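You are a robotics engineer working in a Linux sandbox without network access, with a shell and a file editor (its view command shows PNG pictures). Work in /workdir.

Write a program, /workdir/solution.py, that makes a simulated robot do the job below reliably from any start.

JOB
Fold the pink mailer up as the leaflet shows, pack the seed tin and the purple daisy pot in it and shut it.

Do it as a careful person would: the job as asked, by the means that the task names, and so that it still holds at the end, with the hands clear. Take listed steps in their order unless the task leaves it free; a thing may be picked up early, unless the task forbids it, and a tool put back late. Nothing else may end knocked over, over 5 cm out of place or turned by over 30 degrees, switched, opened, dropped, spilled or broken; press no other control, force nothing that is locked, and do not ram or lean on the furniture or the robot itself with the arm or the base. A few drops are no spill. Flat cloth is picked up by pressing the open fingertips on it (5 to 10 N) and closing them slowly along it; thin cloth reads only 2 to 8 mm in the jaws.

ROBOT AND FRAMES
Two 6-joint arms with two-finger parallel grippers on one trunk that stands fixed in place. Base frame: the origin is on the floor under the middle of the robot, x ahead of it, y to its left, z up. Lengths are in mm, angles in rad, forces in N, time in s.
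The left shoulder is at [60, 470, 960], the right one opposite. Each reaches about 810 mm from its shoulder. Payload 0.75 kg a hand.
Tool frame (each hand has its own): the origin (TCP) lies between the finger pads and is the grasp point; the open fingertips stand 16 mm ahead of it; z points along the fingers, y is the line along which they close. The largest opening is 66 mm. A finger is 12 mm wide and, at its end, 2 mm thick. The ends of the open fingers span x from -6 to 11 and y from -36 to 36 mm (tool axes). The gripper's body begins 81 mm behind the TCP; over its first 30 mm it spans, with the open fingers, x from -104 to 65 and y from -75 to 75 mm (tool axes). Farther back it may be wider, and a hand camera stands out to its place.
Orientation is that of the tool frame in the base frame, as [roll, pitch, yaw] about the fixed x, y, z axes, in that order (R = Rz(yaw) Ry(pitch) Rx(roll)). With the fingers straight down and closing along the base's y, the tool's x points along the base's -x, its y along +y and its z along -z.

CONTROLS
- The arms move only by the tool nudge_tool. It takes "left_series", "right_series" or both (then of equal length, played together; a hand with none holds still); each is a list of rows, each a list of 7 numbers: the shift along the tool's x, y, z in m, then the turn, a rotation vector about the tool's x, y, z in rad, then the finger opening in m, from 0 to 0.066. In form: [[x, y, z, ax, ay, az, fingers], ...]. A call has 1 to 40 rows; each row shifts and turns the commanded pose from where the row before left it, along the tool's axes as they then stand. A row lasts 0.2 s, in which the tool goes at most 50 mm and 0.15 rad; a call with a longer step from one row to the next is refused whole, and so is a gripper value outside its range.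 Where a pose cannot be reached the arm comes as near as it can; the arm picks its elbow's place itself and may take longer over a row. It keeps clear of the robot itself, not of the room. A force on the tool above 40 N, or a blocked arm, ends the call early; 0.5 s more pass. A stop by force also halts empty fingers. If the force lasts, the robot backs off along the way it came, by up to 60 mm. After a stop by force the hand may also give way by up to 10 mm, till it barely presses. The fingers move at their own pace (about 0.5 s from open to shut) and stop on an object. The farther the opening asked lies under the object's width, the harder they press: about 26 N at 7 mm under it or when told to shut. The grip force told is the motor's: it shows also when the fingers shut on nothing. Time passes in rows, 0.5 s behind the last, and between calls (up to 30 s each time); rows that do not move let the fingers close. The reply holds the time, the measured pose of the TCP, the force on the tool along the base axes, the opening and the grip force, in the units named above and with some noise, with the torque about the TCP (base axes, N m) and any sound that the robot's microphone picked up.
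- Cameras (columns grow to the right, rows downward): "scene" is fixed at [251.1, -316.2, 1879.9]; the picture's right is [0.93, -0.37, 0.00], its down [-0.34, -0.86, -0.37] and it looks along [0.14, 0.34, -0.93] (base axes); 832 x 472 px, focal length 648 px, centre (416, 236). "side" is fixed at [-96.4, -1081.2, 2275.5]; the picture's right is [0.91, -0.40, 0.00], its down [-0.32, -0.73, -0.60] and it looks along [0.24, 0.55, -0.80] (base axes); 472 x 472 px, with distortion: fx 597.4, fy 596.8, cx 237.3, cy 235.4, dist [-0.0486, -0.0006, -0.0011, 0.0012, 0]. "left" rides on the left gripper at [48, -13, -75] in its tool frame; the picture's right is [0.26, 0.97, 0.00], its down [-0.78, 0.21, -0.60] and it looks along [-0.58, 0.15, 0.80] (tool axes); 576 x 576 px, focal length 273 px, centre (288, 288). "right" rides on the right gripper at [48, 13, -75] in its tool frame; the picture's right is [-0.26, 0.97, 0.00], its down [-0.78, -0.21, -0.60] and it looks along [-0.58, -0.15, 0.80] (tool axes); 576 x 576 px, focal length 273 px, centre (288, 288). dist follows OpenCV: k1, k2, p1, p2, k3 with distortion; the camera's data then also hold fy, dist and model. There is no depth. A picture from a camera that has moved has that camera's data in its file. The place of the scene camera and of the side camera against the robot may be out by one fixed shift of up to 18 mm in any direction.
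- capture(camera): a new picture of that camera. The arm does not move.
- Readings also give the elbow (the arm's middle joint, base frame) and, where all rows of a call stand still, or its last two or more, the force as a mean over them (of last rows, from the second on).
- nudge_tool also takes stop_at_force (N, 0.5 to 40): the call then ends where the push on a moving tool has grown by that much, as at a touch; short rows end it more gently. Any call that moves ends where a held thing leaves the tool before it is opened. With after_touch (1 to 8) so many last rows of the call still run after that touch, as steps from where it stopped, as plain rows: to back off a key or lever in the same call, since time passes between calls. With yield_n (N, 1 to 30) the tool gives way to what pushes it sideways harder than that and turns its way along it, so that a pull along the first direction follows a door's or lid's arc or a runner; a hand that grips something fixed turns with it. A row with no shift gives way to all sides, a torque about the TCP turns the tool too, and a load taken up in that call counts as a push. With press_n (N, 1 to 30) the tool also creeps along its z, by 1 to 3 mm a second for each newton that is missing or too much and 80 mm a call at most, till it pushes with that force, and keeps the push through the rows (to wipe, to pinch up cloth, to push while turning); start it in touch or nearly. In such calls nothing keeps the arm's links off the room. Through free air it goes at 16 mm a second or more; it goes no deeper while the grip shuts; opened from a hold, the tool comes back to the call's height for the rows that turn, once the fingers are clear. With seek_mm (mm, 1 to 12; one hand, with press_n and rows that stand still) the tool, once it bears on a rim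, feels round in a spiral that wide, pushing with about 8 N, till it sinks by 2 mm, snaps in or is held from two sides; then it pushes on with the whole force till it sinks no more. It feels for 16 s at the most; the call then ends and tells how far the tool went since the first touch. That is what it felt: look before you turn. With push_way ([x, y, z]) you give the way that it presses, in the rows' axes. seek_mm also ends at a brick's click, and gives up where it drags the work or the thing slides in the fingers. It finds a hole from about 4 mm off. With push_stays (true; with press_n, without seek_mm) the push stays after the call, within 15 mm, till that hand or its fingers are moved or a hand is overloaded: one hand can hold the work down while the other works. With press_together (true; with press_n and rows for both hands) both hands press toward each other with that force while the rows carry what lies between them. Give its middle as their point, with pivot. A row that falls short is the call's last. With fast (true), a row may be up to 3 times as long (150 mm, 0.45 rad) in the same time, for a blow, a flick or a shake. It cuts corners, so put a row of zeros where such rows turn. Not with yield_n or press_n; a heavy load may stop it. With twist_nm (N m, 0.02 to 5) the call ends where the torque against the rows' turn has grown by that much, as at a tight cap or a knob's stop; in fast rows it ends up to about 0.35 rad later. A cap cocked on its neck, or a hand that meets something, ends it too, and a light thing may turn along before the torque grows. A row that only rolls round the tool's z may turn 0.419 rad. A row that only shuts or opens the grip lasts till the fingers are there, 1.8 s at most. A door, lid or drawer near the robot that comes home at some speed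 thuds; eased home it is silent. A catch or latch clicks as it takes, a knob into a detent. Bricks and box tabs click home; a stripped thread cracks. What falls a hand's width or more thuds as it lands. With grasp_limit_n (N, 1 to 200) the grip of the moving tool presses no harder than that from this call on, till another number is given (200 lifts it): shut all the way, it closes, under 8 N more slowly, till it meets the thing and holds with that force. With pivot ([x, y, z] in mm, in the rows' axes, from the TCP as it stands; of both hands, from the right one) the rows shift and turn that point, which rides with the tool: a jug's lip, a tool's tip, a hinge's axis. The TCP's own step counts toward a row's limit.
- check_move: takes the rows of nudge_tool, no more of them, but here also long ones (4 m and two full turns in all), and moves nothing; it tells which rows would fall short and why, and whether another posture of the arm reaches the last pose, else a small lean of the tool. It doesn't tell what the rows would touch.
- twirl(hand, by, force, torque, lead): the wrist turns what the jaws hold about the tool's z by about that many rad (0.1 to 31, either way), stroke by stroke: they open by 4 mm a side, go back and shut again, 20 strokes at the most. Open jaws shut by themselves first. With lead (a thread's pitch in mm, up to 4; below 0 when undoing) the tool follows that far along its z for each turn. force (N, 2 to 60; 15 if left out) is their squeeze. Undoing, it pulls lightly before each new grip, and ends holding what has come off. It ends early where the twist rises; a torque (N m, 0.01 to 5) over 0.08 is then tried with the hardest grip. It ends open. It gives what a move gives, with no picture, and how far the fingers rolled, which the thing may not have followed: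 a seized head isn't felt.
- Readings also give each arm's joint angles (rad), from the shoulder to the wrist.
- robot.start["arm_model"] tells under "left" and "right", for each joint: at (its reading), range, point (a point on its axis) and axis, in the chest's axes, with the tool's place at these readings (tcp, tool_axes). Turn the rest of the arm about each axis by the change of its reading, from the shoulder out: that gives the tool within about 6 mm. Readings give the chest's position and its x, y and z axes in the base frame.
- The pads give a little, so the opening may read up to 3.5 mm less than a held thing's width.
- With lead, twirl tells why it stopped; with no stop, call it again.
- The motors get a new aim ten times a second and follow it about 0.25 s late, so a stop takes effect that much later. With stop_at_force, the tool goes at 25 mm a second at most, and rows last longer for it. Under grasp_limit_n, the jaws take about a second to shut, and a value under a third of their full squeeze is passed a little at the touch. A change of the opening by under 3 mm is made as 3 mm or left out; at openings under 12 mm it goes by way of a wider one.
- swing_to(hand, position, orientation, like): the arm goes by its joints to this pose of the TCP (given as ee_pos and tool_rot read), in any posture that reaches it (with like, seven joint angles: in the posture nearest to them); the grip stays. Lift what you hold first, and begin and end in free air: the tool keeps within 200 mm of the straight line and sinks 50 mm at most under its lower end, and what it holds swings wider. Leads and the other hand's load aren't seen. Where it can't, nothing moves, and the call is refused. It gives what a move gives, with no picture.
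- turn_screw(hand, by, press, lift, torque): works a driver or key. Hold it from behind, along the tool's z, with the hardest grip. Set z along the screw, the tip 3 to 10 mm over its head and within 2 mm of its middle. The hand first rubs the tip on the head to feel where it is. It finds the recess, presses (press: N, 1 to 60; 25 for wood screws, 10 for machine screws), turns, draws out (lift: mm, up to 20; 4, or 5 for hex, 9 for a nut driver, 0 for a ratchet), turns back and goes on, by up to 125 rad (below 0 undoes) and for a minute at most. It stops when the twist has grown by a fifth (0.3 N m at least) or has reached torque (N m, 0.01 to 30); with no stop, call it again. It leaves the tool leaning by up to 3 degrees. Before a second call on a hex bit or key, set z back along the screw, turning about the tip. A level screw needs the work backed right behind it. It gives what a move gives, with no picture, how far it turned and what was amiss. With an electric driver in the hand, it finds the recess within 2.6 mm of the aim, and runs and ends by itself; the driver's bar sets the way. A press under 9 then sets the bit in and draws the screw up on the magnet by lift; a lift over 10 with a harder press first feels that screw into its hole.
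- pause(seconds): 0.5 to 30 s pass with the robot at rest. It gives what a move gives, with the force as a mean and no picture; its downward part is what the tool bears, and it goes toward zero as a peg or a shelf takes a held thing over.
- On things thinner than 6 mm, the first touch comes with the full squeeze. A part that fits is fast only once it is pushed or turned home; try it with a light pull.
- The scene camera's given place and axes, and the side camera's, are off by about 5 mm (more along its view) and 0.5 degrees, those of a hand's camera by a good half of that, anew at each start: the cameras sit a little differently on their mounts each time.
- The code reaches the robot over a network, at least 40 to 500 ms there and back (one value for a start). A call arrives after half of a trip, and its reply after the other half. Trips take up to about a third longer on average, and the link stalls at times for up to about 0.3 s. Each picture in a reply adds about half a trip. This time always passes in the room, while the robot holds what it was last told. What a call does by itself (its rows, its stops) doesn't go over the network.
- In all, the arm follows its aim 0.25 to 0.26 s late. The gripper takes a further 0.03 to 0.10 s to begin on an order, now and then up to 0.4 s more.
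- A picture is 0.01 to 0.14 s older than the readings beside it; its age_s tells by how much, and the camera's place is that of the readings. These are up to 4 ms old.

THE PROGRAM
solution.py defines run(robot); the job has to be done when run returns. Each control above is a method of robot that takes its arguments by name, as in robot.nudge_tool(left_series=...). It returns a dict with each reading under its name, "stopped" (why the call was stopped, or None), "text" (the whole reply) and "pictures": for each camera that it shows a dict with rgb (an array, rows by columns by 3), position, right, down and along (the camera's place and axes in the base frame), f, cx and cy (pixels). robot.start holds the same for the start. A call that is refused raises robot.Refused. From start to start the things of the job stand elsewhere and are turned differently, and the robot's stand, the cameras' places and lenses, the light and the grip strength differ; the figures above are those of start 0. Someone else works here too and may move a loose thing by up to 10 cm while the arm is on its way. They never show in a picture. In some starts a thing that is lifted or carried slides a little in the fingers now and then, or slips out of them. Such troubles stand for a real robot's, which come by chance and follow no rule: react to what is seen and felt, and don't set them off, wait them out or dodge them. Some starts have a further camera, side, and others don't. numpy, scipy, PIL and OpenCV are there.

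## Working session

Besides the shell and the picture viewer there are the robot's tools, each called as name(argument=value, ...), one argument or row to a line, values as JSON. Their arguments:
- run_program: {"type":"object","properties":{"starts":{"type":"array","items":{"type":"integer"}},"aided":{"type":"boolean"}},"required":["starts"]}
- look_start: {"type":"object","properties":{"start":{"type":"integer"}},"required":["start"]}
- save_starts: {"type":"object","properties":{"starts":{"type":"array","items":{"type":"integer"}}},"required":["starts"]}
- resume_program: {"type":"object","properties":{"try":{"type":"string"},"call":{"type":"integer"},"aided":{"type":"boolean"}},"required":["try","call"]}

Start 0 reads:
time: 0.0
left_ee_pos: [321.3, 314.3, 1000.7]
left_tool_rot: [3.136, -0.012, 3.14]
left_contact_force: [0.7, -0.4, 0.0]
left_torque: [0.02, 0.0, 0.01]
left_width: 66.1
left_gripper_force: 0.1
left_joint angles: [0.536, -0.15, 0.0, 1.939, 0.002, 1.367, 0.534]
left_elbow: [72.0, 463.0, 1266.2]
right_ee_pos: [383.4, -631.1, 984.3]
right_tool_rot: [3.129, -0.026, 3.141]
right_contact_force: [1.3, -0.7, -0.6]
right_torque: [0.03, -0.02, 0.04]
right_width: 66.1
right_gripper_force: 0.0
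right_joint angles: [-0.461, 0.056, 0.0, 1.759, -0.002, 1.358, -0.461]
right_elbow: [128.2, -504.1, 1256.0]
chest position: [0.1, 0.0, 959.9]
chest axes: [[1.0, 0.0, 0.0], [0.0, 1.0, 0.0], [0.0, 0.0, 1.0]]
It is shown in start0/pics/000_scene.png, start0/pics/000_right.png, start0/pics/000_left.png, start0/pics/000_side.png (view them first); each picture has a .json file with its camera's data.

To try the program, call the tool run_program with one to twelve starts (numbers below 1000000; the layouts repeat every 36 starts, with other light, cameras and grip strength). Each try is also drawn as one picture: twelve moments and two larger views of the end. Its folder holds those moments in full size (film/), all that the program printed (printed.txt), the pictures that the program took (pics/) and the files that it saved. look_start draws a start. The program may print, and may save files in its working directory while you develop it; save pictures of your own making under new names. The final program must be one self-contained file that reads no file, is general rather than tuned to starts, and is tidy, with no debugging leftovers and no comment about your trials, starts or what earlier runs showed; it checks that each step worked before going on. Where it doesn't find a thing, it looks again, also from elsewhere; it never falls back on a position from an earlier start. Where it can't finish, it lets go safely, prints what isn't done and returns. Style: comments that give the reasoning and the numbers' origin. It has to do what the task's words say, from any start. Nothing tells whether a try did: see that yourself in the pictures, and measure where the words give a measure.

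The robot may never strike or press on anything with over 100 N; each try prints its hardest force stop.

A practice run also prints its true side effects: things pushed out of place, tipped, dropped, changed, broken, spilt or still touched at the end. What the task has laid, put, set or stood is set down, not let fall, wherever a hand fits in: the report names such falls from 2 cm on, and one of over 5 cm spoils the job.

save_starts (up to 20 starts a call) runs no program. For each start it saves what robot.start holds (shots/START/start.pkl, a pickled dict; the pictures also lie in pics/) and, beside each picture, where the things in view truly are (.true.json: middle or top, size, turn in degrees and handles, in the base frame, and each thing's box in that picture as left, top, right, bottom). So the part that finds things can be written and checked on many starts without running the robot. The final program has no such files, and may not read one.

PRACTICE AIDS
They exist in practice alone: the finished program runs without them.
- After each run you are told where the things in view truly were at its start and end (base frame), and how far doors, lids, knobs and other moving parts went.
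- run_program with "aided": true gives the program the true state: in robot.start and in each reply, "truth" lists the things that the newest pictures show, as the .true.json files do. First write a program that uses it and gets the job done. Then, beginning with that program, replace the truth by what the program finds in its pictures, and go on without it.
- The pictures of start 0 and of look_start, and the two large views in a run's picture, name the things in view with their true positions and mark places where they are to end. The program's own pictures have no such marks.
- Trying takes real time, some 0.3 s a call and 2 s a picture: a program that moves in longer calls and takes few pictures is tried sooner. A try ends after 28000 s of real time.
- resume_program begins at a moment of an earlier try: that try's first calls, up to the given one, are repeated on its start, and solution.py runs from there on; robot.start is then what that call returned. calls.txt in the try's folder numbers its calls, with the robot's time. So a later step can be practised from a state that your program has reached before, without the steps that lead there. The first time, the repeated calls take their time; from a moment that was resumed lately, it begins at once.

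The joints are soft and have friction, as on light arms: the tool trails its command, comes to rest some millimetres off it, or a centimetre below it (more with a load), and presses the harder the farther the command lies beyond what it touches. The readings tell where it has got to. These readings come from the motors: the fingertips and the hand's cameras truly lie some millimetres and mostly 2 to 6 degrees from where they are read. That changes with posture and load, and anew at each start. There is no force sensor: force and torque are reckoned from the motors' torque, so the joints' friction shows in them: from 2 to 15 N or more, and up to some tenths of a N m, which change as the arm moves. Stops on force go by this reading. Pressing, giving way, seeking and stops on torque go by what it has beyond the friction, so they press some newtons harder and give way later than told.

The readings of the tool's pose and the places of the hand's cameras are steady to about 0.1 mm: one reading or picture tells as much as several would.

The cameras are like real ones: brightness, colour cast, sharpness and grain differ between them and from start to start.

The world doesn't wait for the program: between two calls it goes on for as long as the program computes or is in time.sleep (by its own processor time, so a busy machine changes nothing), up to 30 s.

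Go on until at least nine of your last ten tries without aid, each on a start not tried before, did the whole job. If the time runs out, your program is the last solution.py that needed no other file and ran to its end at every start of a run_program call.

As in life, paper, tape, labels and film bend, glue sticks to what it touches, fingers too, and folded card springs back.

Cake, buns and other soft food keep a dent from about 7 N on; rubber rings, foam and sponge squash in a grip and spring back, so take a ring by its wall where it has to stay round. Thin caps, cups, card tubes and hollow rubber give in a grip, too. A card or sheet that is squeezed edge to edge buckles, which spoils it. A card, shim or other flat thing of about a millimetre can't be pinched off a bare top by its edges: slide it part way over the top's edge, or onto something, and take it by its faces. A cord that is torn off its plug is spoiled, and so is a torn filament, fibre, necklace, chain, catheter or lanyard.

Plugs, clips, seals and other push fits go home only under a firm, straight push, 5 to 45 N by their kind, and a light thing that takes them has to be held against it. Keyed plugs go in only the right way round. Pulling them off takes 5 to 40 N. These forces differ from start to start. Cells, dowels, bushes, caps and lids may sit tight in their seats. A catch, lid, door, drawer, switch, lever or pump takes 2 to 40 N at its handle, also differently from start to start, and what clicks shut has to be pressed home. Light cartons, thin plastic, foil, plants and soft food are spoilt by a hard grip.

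```bash
cd /workdir; ls -laR . | head -50; cat start0/pics/*.json; nproc; free -g; python3 -c "import cv2, scipy, numpy; print(cv2.__version__, scipy.__version__, numpy.__version__)"
```

```text
.:
total 16
drwxr-xr-x  4 agent agent 4096 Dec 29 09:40 .
drwxr-xr-x 22 root  root  4096 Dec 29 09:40 ..
drwxr-xr-x  2 agent agent 4096 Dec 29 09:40 pics
drwxr-xr-x  3 agent agent 4096 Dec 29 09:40 start0

./pics:
total 8
drwxr-xr-x 2 agent agent 4096 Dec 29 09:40 .
drwxr-xr-x 4 agent agent 4096 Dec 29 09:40 ..

./start0:
total 12
drwxr-xr-x 3 agent agent 4096 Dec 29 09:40 .
drwxr-xr-x 4 agent agent 4096 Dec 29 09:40 ..
drwxr-xr-x 2 agent agent 4096 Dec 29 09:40 pics

./start0/pics:
total 1856
drwxr-xr-x 2 agent agent   4096 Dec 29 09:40 .
drwxr-xr-x 3 agent agent   4096 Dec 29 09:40 ..
-rw-r--r-- 1 agent agent    196 Jan  1  1970 000_left.json
-rw-r--r-- 1 agent agent 478099 Jan  1  1970 000_left.png
-rw-r--r-- 1 agent agent    197 Jan  1  1970 000_right.json
-rw-r--r-- 1 agent agent 432650 Jan  1  1970 000_right.png
-rw-r--r-- 1 agent agent    197 Jan  1  1970 000_scene.json
-rw-r--r-- 1 agent agent 591535 Jan  1  1970 000_scene.png
-rw-r--r-- 1 agent agent    272 Jan  1  1970 000_side.json
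-rw-r--r-- 1 agent agent 367879 Jan  1  1970 000_side.png
{"position": [274.1, 300.5, 1076.5], "right": [-0.2533, 0.9673, 0.0099], "down": [0.7835, 0.1992, 0.5887], "along": [0.5675, 0.1568, -0.8083], "f": 272.7, "cx": 288.0, "cy": 288.0, "age_s": 0.125}{"position": [337.7, -618.4, 1060.3], "right": [0.2575, 0.9663, 0.0055], "down": [0.7909, -0.214, 0.5733], "along": [0.5553, -0.1432, -0.8193], "f": 272.7, "cx": 288.0, "cy": 288.0, "age_s": 0.128}{"position": [251.1, -316.2, 1879.9], "right": [0.9291, -0.3698, 0.0], "down": [-0.3441, -0.8645, -0.3663], "along": [0.1355, 0.3403, -0.9305], "f": 648.4, "cx": 416.0, "cy": 236.0, "age_s": 0.117}{"position": [-96.4, -1081.2, 2275.5], "right": [0.9146, -0.4043, 0.0], "down": [-0.323, -0.7308, -0.6013], "along": [0.2431, 0.55, -0.799], "f": 597.4, "cx": 237.3, "cy": 235.4, "fy": 596.8, "dist": [-0.0486, -0.0006, -0.0011, 0.0012, 0], "model": "radial", "age_s": 0.1}2
               total        used        free      shared  buff/cache   available
Mem:               3           0           3           0           0           3
Swap:              0           0           0
4.12.0 1.16.1 2.3.5
```

View /workdir/start0/pics/000_scene.png

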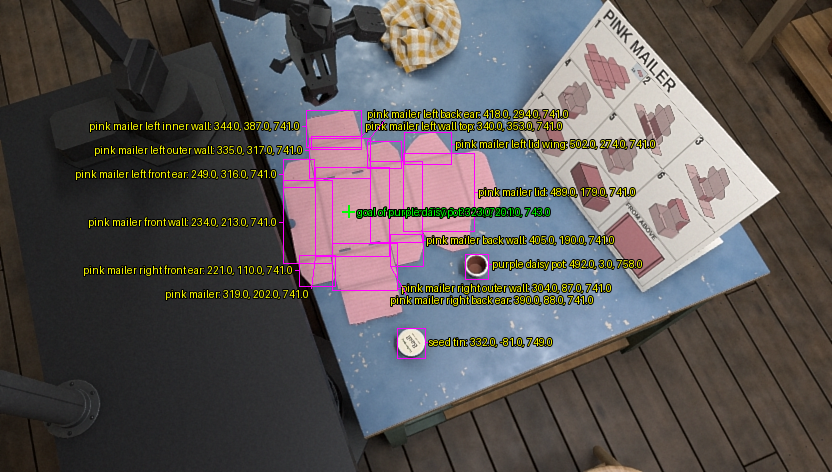

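View /workdir/start0/pics/000_right.png

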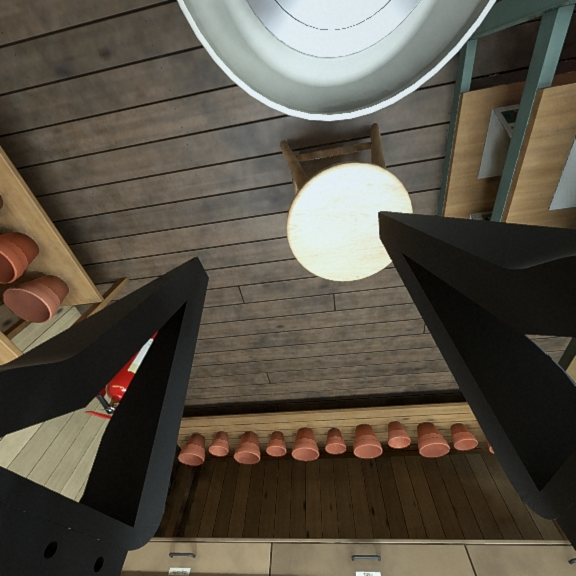

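View /workdir/start0/pics/000_left.png

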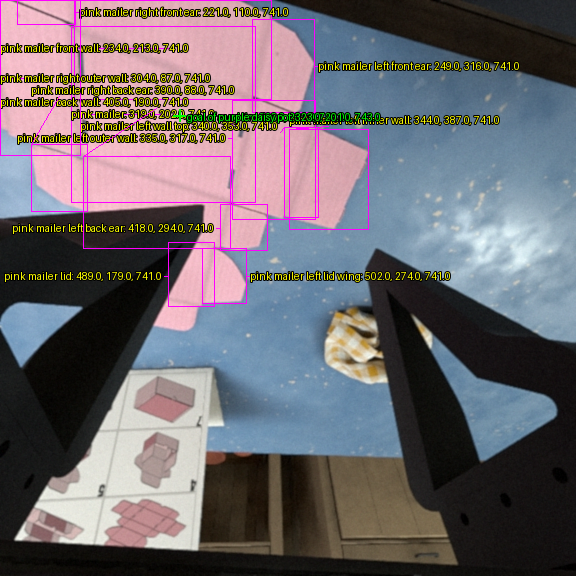

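View /workdir/start0/pics/000_side.png

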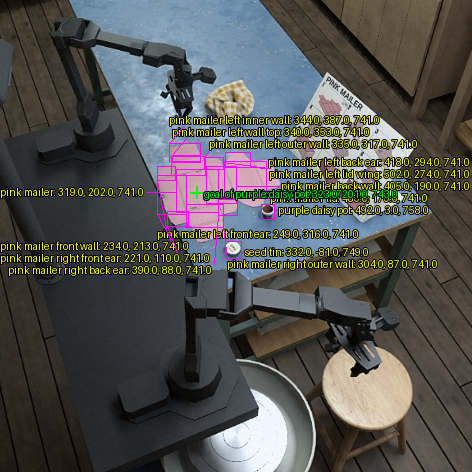

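save_starts(
  starts=[0,1,2,3,4,5,6,7,8,9,10,11,12,13,14,15,16,17,18,19],
)

```text
shots/0: start.pkl, pics/000_scene.true.json, pics/000_right.true.json, pics/000_left.true.json, pics/000_side.true.json
shots/1: start.pkl, pics/000_scene.true.json, pics/000_right.true.json, pics/000_left.true.json, pics/000_side.true.json
shots/2: start.pkl, pics/000_scene.true.json, pics/000_right.true.json, pics/000_left.true.json, pics/000_side.true.json
shots/3: start.pkl, pics/000_scene.true.json, pics/000_right.true.json, pics/000_left.true.json, pics/000_side.true.json
shots/4: start.pkl, pics/000_scene.true.json, pics/000_right.true.json, pics/000_left.true.json, pics/000_side.true.json
shots/5: start.pkl, pics/000_scene.true.json, pics/000_right.true.json, pics/000_left.true.json, pics/000_side.true.json
shots/6: start.pkl, pics/000_scene.true.json, pics/000_right.true.json, pics/000_left.true.json, pics/000_side.true.json
shots/7: start.pkl, pics/000_scene.true.json, pics/000_right.true.json, pics/000_left.true.json, pics/000_side.true.json
shots/8: start.pkl, pics/000_scene.true.json, pics/000_right.true.json, pics/000_left.true.json, pics/000_side.true.json
shots/9: start.pkl, pics/000_scene.true.json, pics/000_right.true.json, pics/000_left.true.json, pics/000_side.true.json
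shots/10: start.pkl, pics/000_scene.true.json, pics/000_right.true.json, pics/000_left.true.json, pics/000_side.true.json
shots/11: start.pkl, pics/000_scene.true.json, pics/000_right.true.json, pics/000_left.true.json, pics/000_side.true.json
shots/12: start.pkl, pics/000_scene.true.json, pics/000_right.true.json, pics/000_left.true.json, pics/000_side.true.json
shots/13: start.pkl, pics/000_scene.true.json, pics/000_right.true.json, pics/000_left.true.json, pics/000_side.true.json
shots/14: start.pkl, pics/000_scene.true.json, pics/000_right.true.json, pics/000_left.true.json, pics/000_side.true.json
shots/15: start.pkl, pics/000_scene.true.json, pics/000_right.true.json, pics/000_left.true.json, pics/000_side.true.json
shots/16: start.pkl, pics/000_scene.true.json, pics/000_right.true.json, pics/000_left.true.json, pics/000_side.true.json
shots/17: start.pkl, pics/000_scene.true.json, pics/000_right.true.json, pics/000_left.true.json, pics/000_side.true.json
shots/18: start.pkl, pics/000_scene.true.json, pics/000_right.true.json, pics/000_left.true.json, pics/000_side.true.json
shots/19: start.pkl, pics/000_scene.true.json, pics/000_right.true.json, pics/000_left.true.json, pics/000_side.true.json
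```

save_starts(
  starts=[20,21,22,23,24,25,26,27,28,29,30,31,32,33,34,35],
)

```text
shots/20: start.pkl, pics/000_scene.true.json, pics/000_right.true.json, pics/000_left.true.json, pics/000_side.true.json
shots/21: start.pkl, pics/000_scene.true.json, pics/000_right.true.json, pics/000_left.true.json, pics/000_side.true.json
shots/22: start.pkl, pics/000_scene.true.json, pics/000_right.true.json, pics/000_left.true.json, pics/000_side.true.json
shots/23: start.pkl, pics/000_scene.true.json, pics/000_right.true.json, pics/000_left.true.json, pics/000_side.true.json
shots/24: start.pkl, pics/000_scene.true.json, pics/000_right.true.json, pics/000_left.true.json, pics/000_side.true.json
shots/25: start.pkl, pics/000_scene.true.json, pics/000_right.true.json, pics/000_left.true.json, pics/000_side.true.json
shots/26: start.pkl, pics/000_scene.true.json, pics/000_right.true.json, pics/000_left.true.json, pics/000_side.true.json
shots/27: start.pkl, pics/000_scene.true.json, pics/000_right.true.json, pics/000_left.true.json, pics/000_side.true.json
shots/28: start.pkl, pics/000_scene.true.json, pics/000_right.true.json, pics/000_left.true.json, pics/000_side.true.json
shots/29: start.pkl, pics/000_scene.true.json, pics/000_right.true.json, pics/000_left.true.json, pics/000_side.true.json
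shots/30: start.pkl, pics/000_scene.true.json, pics/000_right.true.json, pics/000_left.true.json, pics/000_side.true.json
shots/31: start.pkl, pics/000_scene.true.json, pics/000_right.true.json, pics/000_left.true.json, pics/000_side.true.json
shots/32: start.pkl, pics/000_scene.true.json, pics/000_right.true.json, pics/000_left.true.json, pics/000_side.true.json
shots/33: start.pkl, pics/000_scene.true.json, pics/000_right.true.json, pics/000_left.true.json, pics/000_side.true.json
shots/34: start.pkl, pics/000_scene.true.json, pics/000_right.true.json, pics/000_left.true.json, pics/000_side.true.json
shots/35: start.pkl, pics/000_scene.true.json, pics/000_right.true.json, pics/000_left.true.json, pics/000_side.true.json
```

```bash
cd /workdir; ls shots/0/pics; cat shots/0/pics/000_scene.true.json; echo; python3 -c "
import pickle
d=pickle.load(open('shots/0/start.pkl','rb'))
for k,v in d.items():
    if k=='pictures':
        for c,p in v.items(): print(c,{a:(b if a!='rgb' else b.shape) for a,b in p.items()})
    else: print(k,':',v)
"
```

```text
000_left.json
000_left.png
000_left.true.json
000_right.json
000_right.png
000_right.true.json
000_scene.json
000_scene.png
000_scene.true.json
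000_side.json
000_side.png
000_side.true.json
{"time_s": 0.0, "things": [{"name": "pink mailer", "centre": [319.0, 202.0, 741.0], "size": [166.0, 108.0, 3.0], "yaw": -98.0, "tilt": 0, "foot_top_z": [740.0, 743.0], "box": [315, 167, 389, 256]}, {"name": "seed tin", "centre": [332.0, -81.0, 749.0], "size": [50.0, 50.0, 18.0], "yaw": 105.0, "tilt": 0, "foot_top_z": [740.0, 758.0], "box": [397, 328, 425, 358]}, {"name": "pink mailer inside", "top": [323.0, 201.0, 743.0], "size": [122.0, 81.0], "yaw": -98.0}, {"name": "purple daisy pot", "centre": [492.0, 3.0, 758.0], "size": [42.0, 41.0, 36.0], "yaw": 118.0, "tilt": 0, "foot_top_z": [740.0, 776.0], "box": [465, 254, 488, 279]}, {"name": "pink mailer left outer wall", "centre": [335.0, 317.0, 741.0], "moves": "turns", "axis": [0.99, -0.13, 0.0], "pivot": [331.0, 285.0, 741.0], "now": -0.0, "shut_open": [90.0, 0.0], "box": [309, 138, 370, 178]}, {"name": "pink mailer left wall top", "centre": [340.0, 353.0, 741.0], "moves": "turns", "axis": [0.99, -0.13, 0.0], "pivot": [339.0, 349.0, 741.0], "now": 0.0, "shut_open": [90.0, 0.0], "box": [311, 136, 361, 149]}, {"name": "pink mailer left inner wall", "centre": [344.0, 387.0, 741.0], "handles": [[348.0, 412.0, 741.0]], "moves": "turns", "axis": [0.99, -0.13, 0.0], "pivot": [340.0, 356.0, 741.0], "now": 0.0, "shut_open": [90.0, 0.0], "box": [306, 110, 361, 147]}, {"name": "pink mailer left front ear", "centre": [249.0, 316.0, 741.0], "handles": [[255.0, 334.0, 741.0]], "moves": "turns", "axis": [0.99, -0.13, 0.0], "pivot": [244.0, 293.0, 741.0], "now": -0.0, "shut_open": [90.0, 0.0], "box": [283, 159, 314, 187]}, {"name": "pink mailer left back ear", "centre": [418.0, 294.0, 741.0], "handles": [[416.0, 312.0, 741.0]], "moves": "turns", "axis": [0.99, -0.13, 0.0], "pivot": [417.0, 270.0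, 741.0], "now": 0.0, "shut_open": [90.0, 0.0], "box": [367, 141, 401, 168]}, {"name": "pink mailer front wall", "centre": [234.0, 213.0, 741.0], "moves": "turns", "axis": [0.13, 0.99, 0.0], "pivot": [266.0, 209.0, 741.0], "now": 0.0, "shut_open": [90.0, 0.0], "box": [283, 180, 332, 263]}, {"name": "pink mailer back wall", "centre": [405.0, 190.0, 741.0], "moves": "turns", "axis": [-0.13, -0.99, 0.0], "pivot": [373.0, 195.0, 741.0], "now": -0.0, "shut_open": [90.0, 0.0], "box": [370, 161, 422, 242]}, {"name": "pink mailer left lid wing", "centre": [502.0, 274.0, 741.0], "handles": [[516.0, 297.0, 741.0]], "moves": "turns", "axis": [0.99, -0.13, 0.0], "pivot": [497.0, 251.0, 741.0], "now": 0.0, "shut_open": [90.0, 0.0], "box": [404, 132, 451, 164]}, {"name": "pink mailer lid", "centre": [489.0, 179.0, 741.0], "moves": "turns", "axis": [-0.13, -0.99, 0.0], "pivot": [437.0, 186.0, 741.0], "now": -0.0, "shut_open": [90.0, 0.0], "box": [403, 153, 474, 231]}, {"name": "pink mailer right front ear", "centre": [221.0, 110.0, 741.0], "handles": [[223.0, 92.0, 741.0]], "moves": "turns", "axis": [-0.99, 0.13, 0.0], "pivot": [222.0, 134.0, 741.0], "now": -0.0, "shut_open": [90.0, 0.0], "box": [299, 255, 335, 286]}, {"name": "pink mailer right outer wall", "centre": [304.0, 87.0, 741.0], "moves": "turns", "axis": [-0.99, 0.13, 0.0], "pivot": [308.0, 119.0, 741.0], "now": -0.0, "shut_open": [90.0, 0.0], "box": [332, 243, 397, 290]}, {"name": "pink mailer right back ear", "centre": [390.0, 88.0, 741.0], "handles": [[384.0, 70.0, 741.0]], "moves": "turns", "axis": [-0.99, 0.13, 0.0], "pivot": [395.0, 111.0, 741.0], "now": 0.0, "shut_open": [90.0, 0.0], "box": [390, 234, 423, 266]}]}
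stopped : None
text : time: 0.0
left_ee_pos: [321.3, 314.3, 1000.7]
left_tool_rot: [3.136, -0.012, 3.14]
left_contact_force: [0.7, -0.4, 0.0]
left_torque: [0.02, 0.0, 0.01]
left_width: 66.1
left_gripper_force: 0.1
left_joint angles: [0.536, -0.15, 0.0, 1.939, 0.002, 1.367, 0.534]
left_elbow: [72.0, 463.0, 1266.2]
right_ee_pos: [383.4, -631.1, 984.3]
right_tool_rot: [3.129, -0.026, 3.141]
right_contact_force: [1.3, -0.7, -0.6]
right_torque: [0.03, -0.02, 0.04]
right_width: 66.1
right_gripper_force: 0.0
right_joint angles: [-0.461, 0.056, 0.0, 1.759, -0.002, 1.358, -0.461]
right_elbow: [128.2, -504.1, 1256.0]
chest position: [0.1, 0.0, 959.9]
chest axes: [[1.0, 0.0, 0.0], [0.0, 1.0, 0.0], [0.0, 0.0, 1.0]]
time : 0.0
left_ee_pos : [321.3, 314.3, 1000.7]
left_tool_rot : [3.136, -0.012, 3.14]
left_contact_force : [0.7, -0.4, 0.0]
left_torque : [0.02, 0.0, 0.01]
left_width : 66.1
left_gripper_force : 0.1
left_joint angles : [0.536, -0.15, 0.0, 1.939, 0.002, 1.367, 0.534]
left_elbow : [72.0, 463.0, 1266.2]
right_ee_pos : [383.4, -631.1, 984.3]
right_tool_rot : [3.129, -0.026, 3.141]
right_contact_force : [1.3, -0.7, -0.6]
right_torque : [0.03, -0.02, 0.04]
right_width : 66.1
right_gripper_force : 0.0
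right_joint angles : [-0.461, 0.056, 0.0, 1.759, -0.002, 1.358, -0.461]
right_elbow : [128.2, -504.1, 1256.0]
chest position : [0.1, 0.0, 959.9]
chest axes : [[1.0, 0.0, 0.0], [0.0, 1.0, 0.0], [0.0, 0.0, 1.0]]
scene {'position': array([ 251.1, -316.2, 1879.9]), 'right': array([ 0.9291, -0.3698,  0.    ]), 'down': array([-0.3441, -0.8645, -0.3663]), 'along': array([ 0.1355,  0.3403, -0.9305]), 'f': 648.4, 'cx': 416.0, 'cy': 236.0, 'age_s': 0.117, 'rgb': (472, 832, 3)}
right {'position': array([ 337.7, -618.4, 1060.3]), 'right': array([0.2575, 0.9663, 0.0055]), 'down': array([ 0.7909, -0.214 ,  0.5733]), 'along': array([ 0.5553, -0.1432, -0.8193]), 'f': 272.7, 'cx': 288.0, 'cy': 288.0, 'age_s': 0.128, 'rgb': (576, 576, 3)}
left {'position': array([ 274.1,  300.5, 1076.5]), 'right': array([-0.2533,  0.9673,  0.0099]), 'down': array([0.7835, 0.1992, 0.5887]), 'along': array([ 0.5675,  0.1568, -0.8083]), 'f': 272.7, 'cx': 288.0, 'cy': 288.0, 'age_s': 0.125, 'rgb': (576, 576, 3)}
side {'position': array([  -96.4, -1081.2,  2275.5]), 'right': array([ 0.9146, -0.4043,  0.    ]), 'down': array([-0.323 , -0.7308, -0.6013]), 'along': array([ 0.2431,  0.55  , -0.799 ]), 'f': 597.4, 'cx': 237.3, 'cy': 235.4, 'fy': 596.8, 'dist': array([-0.0486, -0.0006, -0.0011,  0.0012,  0.    ]), 'model': 'radial', 'age_s': 0.1, 'rgb': (472, 472, 3)}
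arm_model : {'left': {'at': [0.53634, -0.14957, 0.0, 1.93906, 0.00157, 1.36624, 0.53355], 'range': [[-3.05433, 3.05433], [-1.81514, 1.22173], [0.0, 0.0], [0.03491, 3.10669], [-3.05433, 3.05433], [-1.8326, 2.19911], [-3.05433, 3.05433]], 'point': [[60.0, 470.0, -48.1], [60.0, 470.0, 0.0], [60.0, 470.0, 0.0], [72.2, 462.7, 305.5], [240.0, 363.0, 262.1], [323.9, 313.1, 240.4], [322.6, 313.7, 135.7]], 'axis': [[0.0, 0.0, -1.0], [0.511, 0.8596, 0.0], [0.0, 0.0, 0.0], [0.511, 0.8596, 0.0], [-0.8391, 0.4988, 0.2171], [0.5107, 0.8598, -0.0016], [0.0131, -0.0059, 0.9999]], 'slides': [False, False, False, False, False, False, False], 'tcp': [321.4, 314.3, 40.7], 'tool_axes': [[-0.9999, 0.0017, 0.0123], [0.0018, 1.0, 0.0059], [-0.0123, 0.0059, -0.9999]]}, 'right': {'at': [-0.46094, 0.0555, 0.0, 1.75842, -0.00192, 1.35717, -0.46094], 'range': [[-3.05433, 3.05433], [-1.81514, 1.22173], [0.0, 0.0], [0.03491, 3.10669], [-3.05433, 3.05433], [-1.8326, 2.19911], [-3.05433, 3.05433]], 'point': [[60.0, -470.0, -48.0], [60.0, -470.0, 0.0], [60.0, -470.0, 0.0], [128.2, -503.8, 296.2], [302.0, -590.2, 248.1], [388.9, -633.4, 224.0], [386.1, -632.2, 119.3]], 'axis': [[0.0, 0.0, 1.0], [0.4448, 0.8956, 0.0], [0.0, 0.0, 0.0], [0.4448, 0.8956, 0.0], [0.8693, -0.4317, -0.2408], [0.4444, 0.8958, -0.0019], [-0.0273, 0.0114, -0.9996]], 'slides': [False, False, False, False, False, False, False], 'tcp': [383.6, -631.1, 24.3], 'tool_axes': [[-0.9996, 0.0002, 0.0265], [0.0005, 0.9999, 0.0114], [-0.0265, 0.0114, -0.9996]]}}
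```

```bash
cd /workdir; mkdir -p tmp; cat > tmp/m.py <<'E'
import json,pickle,numpy as np,cv2
ims=[]
for s in range(36):
    d=pickle.load(open(f'shots/{s}/start.pkl','rb'))
    T={}
    for c in ['scene','side','left','right']:
        try:
            for t in json.load(open(f'shots/{s}/pics/000_{c}.true.json'))['things']: T.setdefault(t['name'],t)
        except Exception as e: pass
    m=T['pink mailer']
    others=[(n,t['centre'],t['size']) for n,t in T.items() if 'mailer' not in n]
    fw=T.get('pink mailer front wall'); bw=T.get('pink mailer back wall'); lid=T.get('pink mailer lid')
    h=np.linalg.norm(np.array(lid['pivot'])-bw['pivot']) if lid and bw else None
    print(s,m['centre'],m['size'],m['yaw'],'H',h and round(h),list(d['pictures']),others, d['left_ee_pos'],d['right_ee_pos'])
    ims.append(d['pictures']['scene']['rgb'][:,:,::-1])
for k in range(4):
    a=[cv2.resize(i,(624,354),interpolation=cv2.INTER_AREA) for i in ims[9*k:9*k+9]]
    for j,i in enumerate(a): cv2.putText(i,str(9*k+j),(5,25),0,0.9,(0,255,255),2)
    cv2.imwrite(f'tmp/sheet{k}.png',np.vstack([np.hstack(a[3*r:3*r+3]) for r in range(3)]))
cv2.imwrite('tmp/leaf0.png',cv2.resize(ims[0][0:300,510:790],None,fx=4,fy=4,interpolation=cv2.INTER_CUBIC))
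cv2.imwrite('tmp/blank0.png',cv2.resize(ims[0][90:370,260:540],None,fx=4,fy=4,interpolation=cv2.INTER_CUBIC))
E
python3 tmp/m.py
```

```text
0 [319.0, 202.0, 741.0] [166.0, 108.0, 3.0] -98.0 H 65 ['scene', 'right', 'left', 'side'] [('seed tin', [332.0, -81.0, 749.0], [50.0, 50.0, 18.0]), ('purple daisy pot', [492.0, 3.0, 758.0], [42.0, 41.0, 36.0])] [321.3, 314.3, 1000.7] [383.4, -631.1, 984.3]
1 [346.0, 153.0, 741.0] [166.0, 108.0, 3.0] -101.0 H 65 ['scene', 'right', 'left', 'side'] [('seed tin', [590.0, -151.0, 749.0], [50.0, 50.0, 18.0]), ('purple daisy pot', [440.0, -94.0, 758.0], [42.0, 41.0, 36.0])] [373.5, 185.7, 970.2] [328.0, -128.9, 1026.8]
2 [312.0, 73.0, 741.0] [166.0, 108.0, 3.0] -83.0 H None ['scene', 'right', 'left', 'side'] [('seed tin', [339.0, -230.0, 749.0], [50.0, 50.0, 18.0]), ('purple daisy pot', [468.0, -77.0, 758.0], [42.0, 41.0, 36.0])] [328.9, 128.6, 1018.0] [323.4, -140.3, 995.0]
3 [367.0, 128.0, 741.0] [166.0, 108.0, 3.0] -71.0 H 65 ['scene', 'right', 'left', 'side'] [('seed tin', [412.0, -144.0, 749.0], [50.0, 50.0, 18.0]), ('purple daisy pot', [489.0, -4.0, 758.0], [42.0, 41.0, 36.0])] [431.5, 222.6, 970.2] [342.2, -85.6, 1027.8]
4 [324.0, 155.0, 741.0] [166.0, 108.0, 3.0] -97.0 H 64 ['scene', 'right', 'left', 'side'] [('seed tin', [366.0, -114.0, 749.0], [50.0, 50.0, 18.0]), ('purple daisy pot', [537.0, -58.0, 758.0], [42.0, 41.0, 36.0])] [361.0, 208.9, 969.9] [359.8, -672.7, 990.0]
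5 [344.0, 59.0, 741.0] [166.0, 108.0, 3.0] -74.0 H 65 ['scene', 'right', 'left', 'side'] [('seed tin', [561.0, -218.0, 749.0], [50.0, 50.0, 18.0]), ('purple daisy pot', [379.0, -258.0, 758.0], [42.0, 41.0, 36.0])] [346.5, 62.7, 968.9] [380.1, -235.4, 1001.7]
6 [246.0, 59.0, 741.0] [166.0, 108.0, 3.0] -86.0 H 65 ['scene', 'right', 'left', 'side'] [('seed tin', [400.0, -194.0, 749.0], [50.0, 50.0, 18.0]), ('purple daisy pot', [528.0, -151.0, 758.0], [42.0, 41.0, 36.0])] [337.0, 103.0, 999.2] [307.8, -173.1, 1054.5]
7 [384.0, 85.0, 741.0] [166.0, 108.0, 3.0] -68.0 H None ['scene', 'right', 'left', 'side'] [('seed tin', [313.0, -127.0, 749.0], [50.0, 50.0, 18.0]), ('purple daisy pot', [637.0, -179.0, 758.0], [42.0, 41.0, 36.0])] [333.6, 114.9, 1043.5] [330.1, -123.6, 1031.2]
8 [358.0, 133.0, 741.0] [166.0, 108.0, 3.0] -90.0 H None ['scene', 'right', 'left', 'side'] [('seed tin', [311.0, -159.0, 749.0], [50.0, 50.0, 18.0]), ('purple daisy pot', [557.0, -55.0, 758.0], [42.0, 41.0, 36.0])] [358.8, 214.0, 1026.8] [337.1, -102.8, 1007.4]Traceback (most recent call last):
  File "/workdir/tmp/m.py", line 11, in <module>
    others=[(n,t['centre'],t['size']) for n,t in T.items() if 'mailer' not in n]
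                           ~^^^^^^^^
KeyError: 'size'
```

```bash
cd /workdir; sed -i "s/t\['centre'\],t\['size'\]) for/t.get('centre'),t.get('size')) for/" tmp/m.py; python3 tmp/m.py | sed "s/'scene', 'right', 'left'/s/; s/\.0//g"
```

```text
0 [319, 202, 741] [166, 108, 3] -98 H 65 [s, 'side'] [('seed tin', [332, -81, 749], [50, 50, 18]), ('purple daisy pot', [492, 3, 758], [42, 41, 36])] [321.3, 314.3, 1000.7] [383.4, -631.1, 984.3]
1 [346, 153, 741] [166, 108, 3] -101 H 65 [s, 'side'] [('seed tin', [590, -151, 749], [50, 50, 18]), ('purple daisy pot', [440, -94, 758], [42, 41, 36])] [373.5, 185.7, 970.2] [328, -128.9, 1026.8]
2 [312, 73, 741] [166, 108, 3] -83 H None [s, 'side'] [('seed tin', [339, -230, 749], [50, 50, 18]), ('purple daisy pot', [468, -77, 758], [42, 41, 36])] [328.9, 128.6, 1018] [323.4, -140.3, 995]
3 [367, 128, 741] [166, 108, 3] -71 H 65 [s, 'side'] [('seed tin', [412, -144, 749], [50, 50, 18]), ('purple daisy pot', [489, -4, 758], [42, 41, 36])] [431.5, 222.6, 970.2] [342.2, -85.6, 1027.8]
4 [324, 155, 741] [166, 108, 3] -97 H 64 [s, 'side'] [('seed tin', [366, -114, 749], [50, 50, 18]), ('purple daisy pot', [537, -58, 758], [42, 41, 36])] [361, 208.9, 969.9] [359.8, -672.7, 990]
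5 [344, 59, 741] [166, 108, 3] -74 H 65 [s, 'side'] [('seed tin', [561, -218, 749], [50, 50, 18]), ('purple daisy pot', [379, -258, 758], [42, 41, 36])] [346.5, 62.7, 968.9] [380.1, -235.4, 1001.7]
6 [246, 59, 741] [166, 108, 3] -86 H 65 [s, 'side'] [('seed tin', [400, -194, 749], [50, 50, 18]), ('purple daisy pot', [528, -151, 758], [42, 41, 36])] [337, 103, 999.2] [307.8, -173.1, 1054.5]
7 [384, 85, 741] [166, 108, 3] -68 H None [s, 'side'] [('seed tin', [313, -127, 749], [50, 50, 18]), ('purple daisy pot', [637, -179, 758], [42, 41, 36])] [333.6, 114.9, 1043.5] [330.1, -123.6, 1031.2]
8 [358, 133, 741] [166, 108, 3] -90 H None [s, 'side'] [('seed tin', [311, -159, 749], [50, 50, 18]), ('purple daisy pot', [557, -55, 758], [42, 41, 36])] [358.8, 214, 1026.8] [337.1, -102.8, 1007.4]
9 [346, 169, 741] [166, 108, 3] -55 H 65 [s, 'side'] [('seed tin', [329, -59, 749], [50, 50, 18]), ('purple daisy pot', [543, -61, 758], [42, 41, 36]), ('tea towel', [533, 496, 758], None)] [461.8, 380.9, 1005.9] [348.9, -51.2, 1035.7]
10 [316, 40, 741] [166, 108, 3] -66 H None [s, 'side'] [('seed tin', [510, -41, 749], [50, 50, 18]), ('purple daisy pot', [582, -50, 758], [42, 41, 36])] [332.9, 118.3, 1046.1] [317, -156.2, 1060.2]
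11 [384, 121, 741] [166, 108, 3] -87 H None [s, 'side'] [('seed tin', [320, -158, 749], [50, 50, 18]), ('purple daisy pot', [604, -57, 758], [42, 41, 36])] [317.5, 155.8, 1040.6] [338.6, -98.1, 1032.6]
12 [301, 15, 741] [166, 108, 3] -87 H None [s, 'side'] [('seed tin', [578, -105, 749], [50, 50, 18]), ('purple daisy pot', [452, -187, 758], [42, 41, 36])] [276.1, 84.7, 1064.1] [428.6, -311.2, 973.3]
13 [345, 136, 741] [166, 108, 3] -114 H None [s, 'side'] [('seed tin', [327, -131, 749], [50, 50, 18]), ('purple daisy pot', [422, -105, 758], [42, 41, 36])] [386.3, 240.7, 996.7] [341.5, -85.4, 966]
14 [328, 94, 741] [166, 108, 3] -126 H None [s, 'side'] [('seed tin', [320, -174, 749], [50, 50, 18]), ('purple daisy pot', [490, -187, 758], [42, 41, 36])] [322.8, 142.4, 1032] [317.7, -154.5, 1045.1]
15 [274, -14, 741] [166, 108, 3] -107 H None [s, 'side'] [('seed tin', [485, -225, 749], [50, 50, 18]), ('purple daisy pot', [383, -258, 758], [42, 41, 36])] [283.9, 50.8, 1061.4] [350.9, -322.8, 1022.9]
16 [243, 57, 741] [166, 108, 3] -102 H 65 [s, 'side'] [('seed tin', [280, -279, 749], [50, 50, 18]), ('purple daisy pot', [309, -193, 758], [42, 41, 36])] [345.7, 67.6, 1038.6] [370.1, -255.4, 1021.8]
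17 [406, 121, 741] [166, 108, 3] -63 H 65 [s, 'side'] [('seed tin', [353, -91, 749], [50, 50, 18]), ('purple daisy pot', [446, -182, 758], [42, 41, 36])] [429.6, 246, 989.9] [278.6, -74.3, 1067.9]
18 [236, 3, 741] [166, 108, 3] -98 H 65 [s, 'side'] [('seed tin', [274, -280, 749], [50, 50, 18]), ('purple daisy pot', [469, -247, 758], [42, 41, 36])] [352.2, 5.9, 1008.7] [323.5, -320, 1057.5]
19 [347, 144, 741] [166, 108, 3] -57 H 65 [s, 'side'] [('seed tin', [525, -200, 749], [50, 50, 18]), ('purple daisy pot', [540, -74, 758], [42, 41, 36])] [314.6, 161.9, 1075.4] [421.9, -760, 996.5]
20 [261, 68, 741] [166, 108, 3] -101 H 65 [s, 'side'] [('seed tin', [403, -190, 749], [50, 50, 18]), ('purple daisy pot', [408, -107, 758], [42, 41, 36])] [339.6, 95.6, 1041.8] [379.1, -173.7, 981.4]
21 [344, 71, 741] [166, 108, 3] -89 H 65 [s, 'side'] [('seed tin', [460, -129, 749], [50, 50, 18]), ('purple daisy pot', [611, -109, 758], [42, 41, 36])] [383.9, 163, 968] [322.8, -719.9, 1032.1]
22 [328, 54, 741] [166, 108, 3] -74 H 65 [s, 'side'] [('seed tin', [302, -198, 749], [50, 50, 18]), ('purple daisy pot', [403, -301, 758], [42, 41, 36])] [344.6, 74.6, 1009.5] [361, -209.2, 1042.4]
23 [269, 154, 741] [166, 108, 3] -112 H 66 [s, 'side'] [('seed tin', [335, -85, 749], [50, 50, 18]), ('purple daisy pot', [467, -119, 758], [42, 41, 36])] [371.8, 188.5, 967.7] [284.4, -46.7, 1056.9]
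24 [331, 73, 741] [166, 108, 3] -95 H None [s, 'side'] [('seed tin', [602, -224, 749], [50, 50, 18]), ('purple daisy pot', [503, -117, 758], [42, 41, 36])] [324.8, 137.4, 1062.1] [363.1, -204.9, 1048.4]
25 [316, 165, 741] [166, 108, 3] -87 H None [s, 'side'] [('seed tin', [494, -2, 749], [50, 50, 18]), ('purple daisy pot', [359, -140, 758], [42, 41, 36])] [371.8, 243.9, 1052.6] [348.6, -49.9, 992.4]
26 [300, 93, 741] [166, 108, 3] -73 H 65 [s, 'side'] [('seed tin', [495, -41, 749], [50, 50, 18]), ('purple daisy pot', [446, -139, 758], [42, 41, 36])] [326.3, 133.7, 1003.1] [262.4, -121.1, 1070.6]
27 [385, 114, 741] [166, 108, 3] -59 H None [s, 'side'] [('seed tin', [303, -198, 749], [50, 50, 18]), ('purple daisy pot', [583, -173, 758], [42, 41, 36])] [324.9, 137, 995.3] [365.1, -201.7, 1009]
28 [283, -14, 741] [166, 108, 3] -79 H 65 [s, 'side'] [('seed tin', [502, -223, 749], [50, 50, 18]), ('purple daisy pot', [577, -155, 758], [42, 41, 36])] [345.4, 69.6, 1037.9] [407, -295, 978.2]
29 [345, 100, 741] [166, 108, 3] -112 H None [s, 'side'] [('seed tin', [284, -217, 749], [50, 50, 18]), ('purple daisy pot', [400, -142, 758], [42, 41, 36])] [335.1, 111.4, 999.4] [374.1, -183, 1013.1]
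30 [304, 130, 741] [166, 108, 3] -89 H 65 [s, 'side'] [('seed tin', [327, -202, 749], [50, 50, 18]), ('purple daisy pot', [461, -104, 758], [42, 41, 36])] [415.2, 235.4, 1006.6] [270.9, -99.2, 1060.1]
31 [300, 106, 741] [166, 108, 3] -92 H 65 [s, 'side'] [('seed tin', [276, -232, 749], [50, 50, 18]), ('purple daisy pot', [466, -96, 758], [42, 41, 36])] [326.5, 135.4, 1054.5] [314.8, -158.9, 1034.4]
32 [311, 166, 741] [166, 108, 3] -85 H 65 [s, 'side'] [('seed tin', [603, -82, 749], [50, 50, 18]), ('purple daisy pot', [406, -136, 758], [42, 41, 36])] [308.8, 171.2, 1054.7] [334.3, -112, 1032.6]
33 [398, 203, 741] [166, 108, 3] -88 H 65 [s, 'side'] [('seed tin', [549, -132, 749], [50, 50, 18]), ('purple daisy pot', [509, -26, 758], [42, 41, 36])] [397.8, 278, 1002.9] [281.9, -61.4, 1066.9]
34 [284, 84, 741] [166, 108, 3] -121 H 66 [s, 'side'] [('seed tin', [307, -157, 749], [50, 50, 18]), ('purple daisy pot', [553, -164, 758], [42, 41, 36])] [336.4, 104.6, 1009.7] [374.3, -183, 987.1]
35 [336, 113, 741] [166, 108, 3] -61 H 65 [s, 'side'] [('seed tin', [444, -239, 749], [50, 50, 18]), ('purple daisy pot', [321, -238, 758], [42, 41, 36])] [339, 94.8, 987.5] [311.8, -166.1, 1058.8]
```

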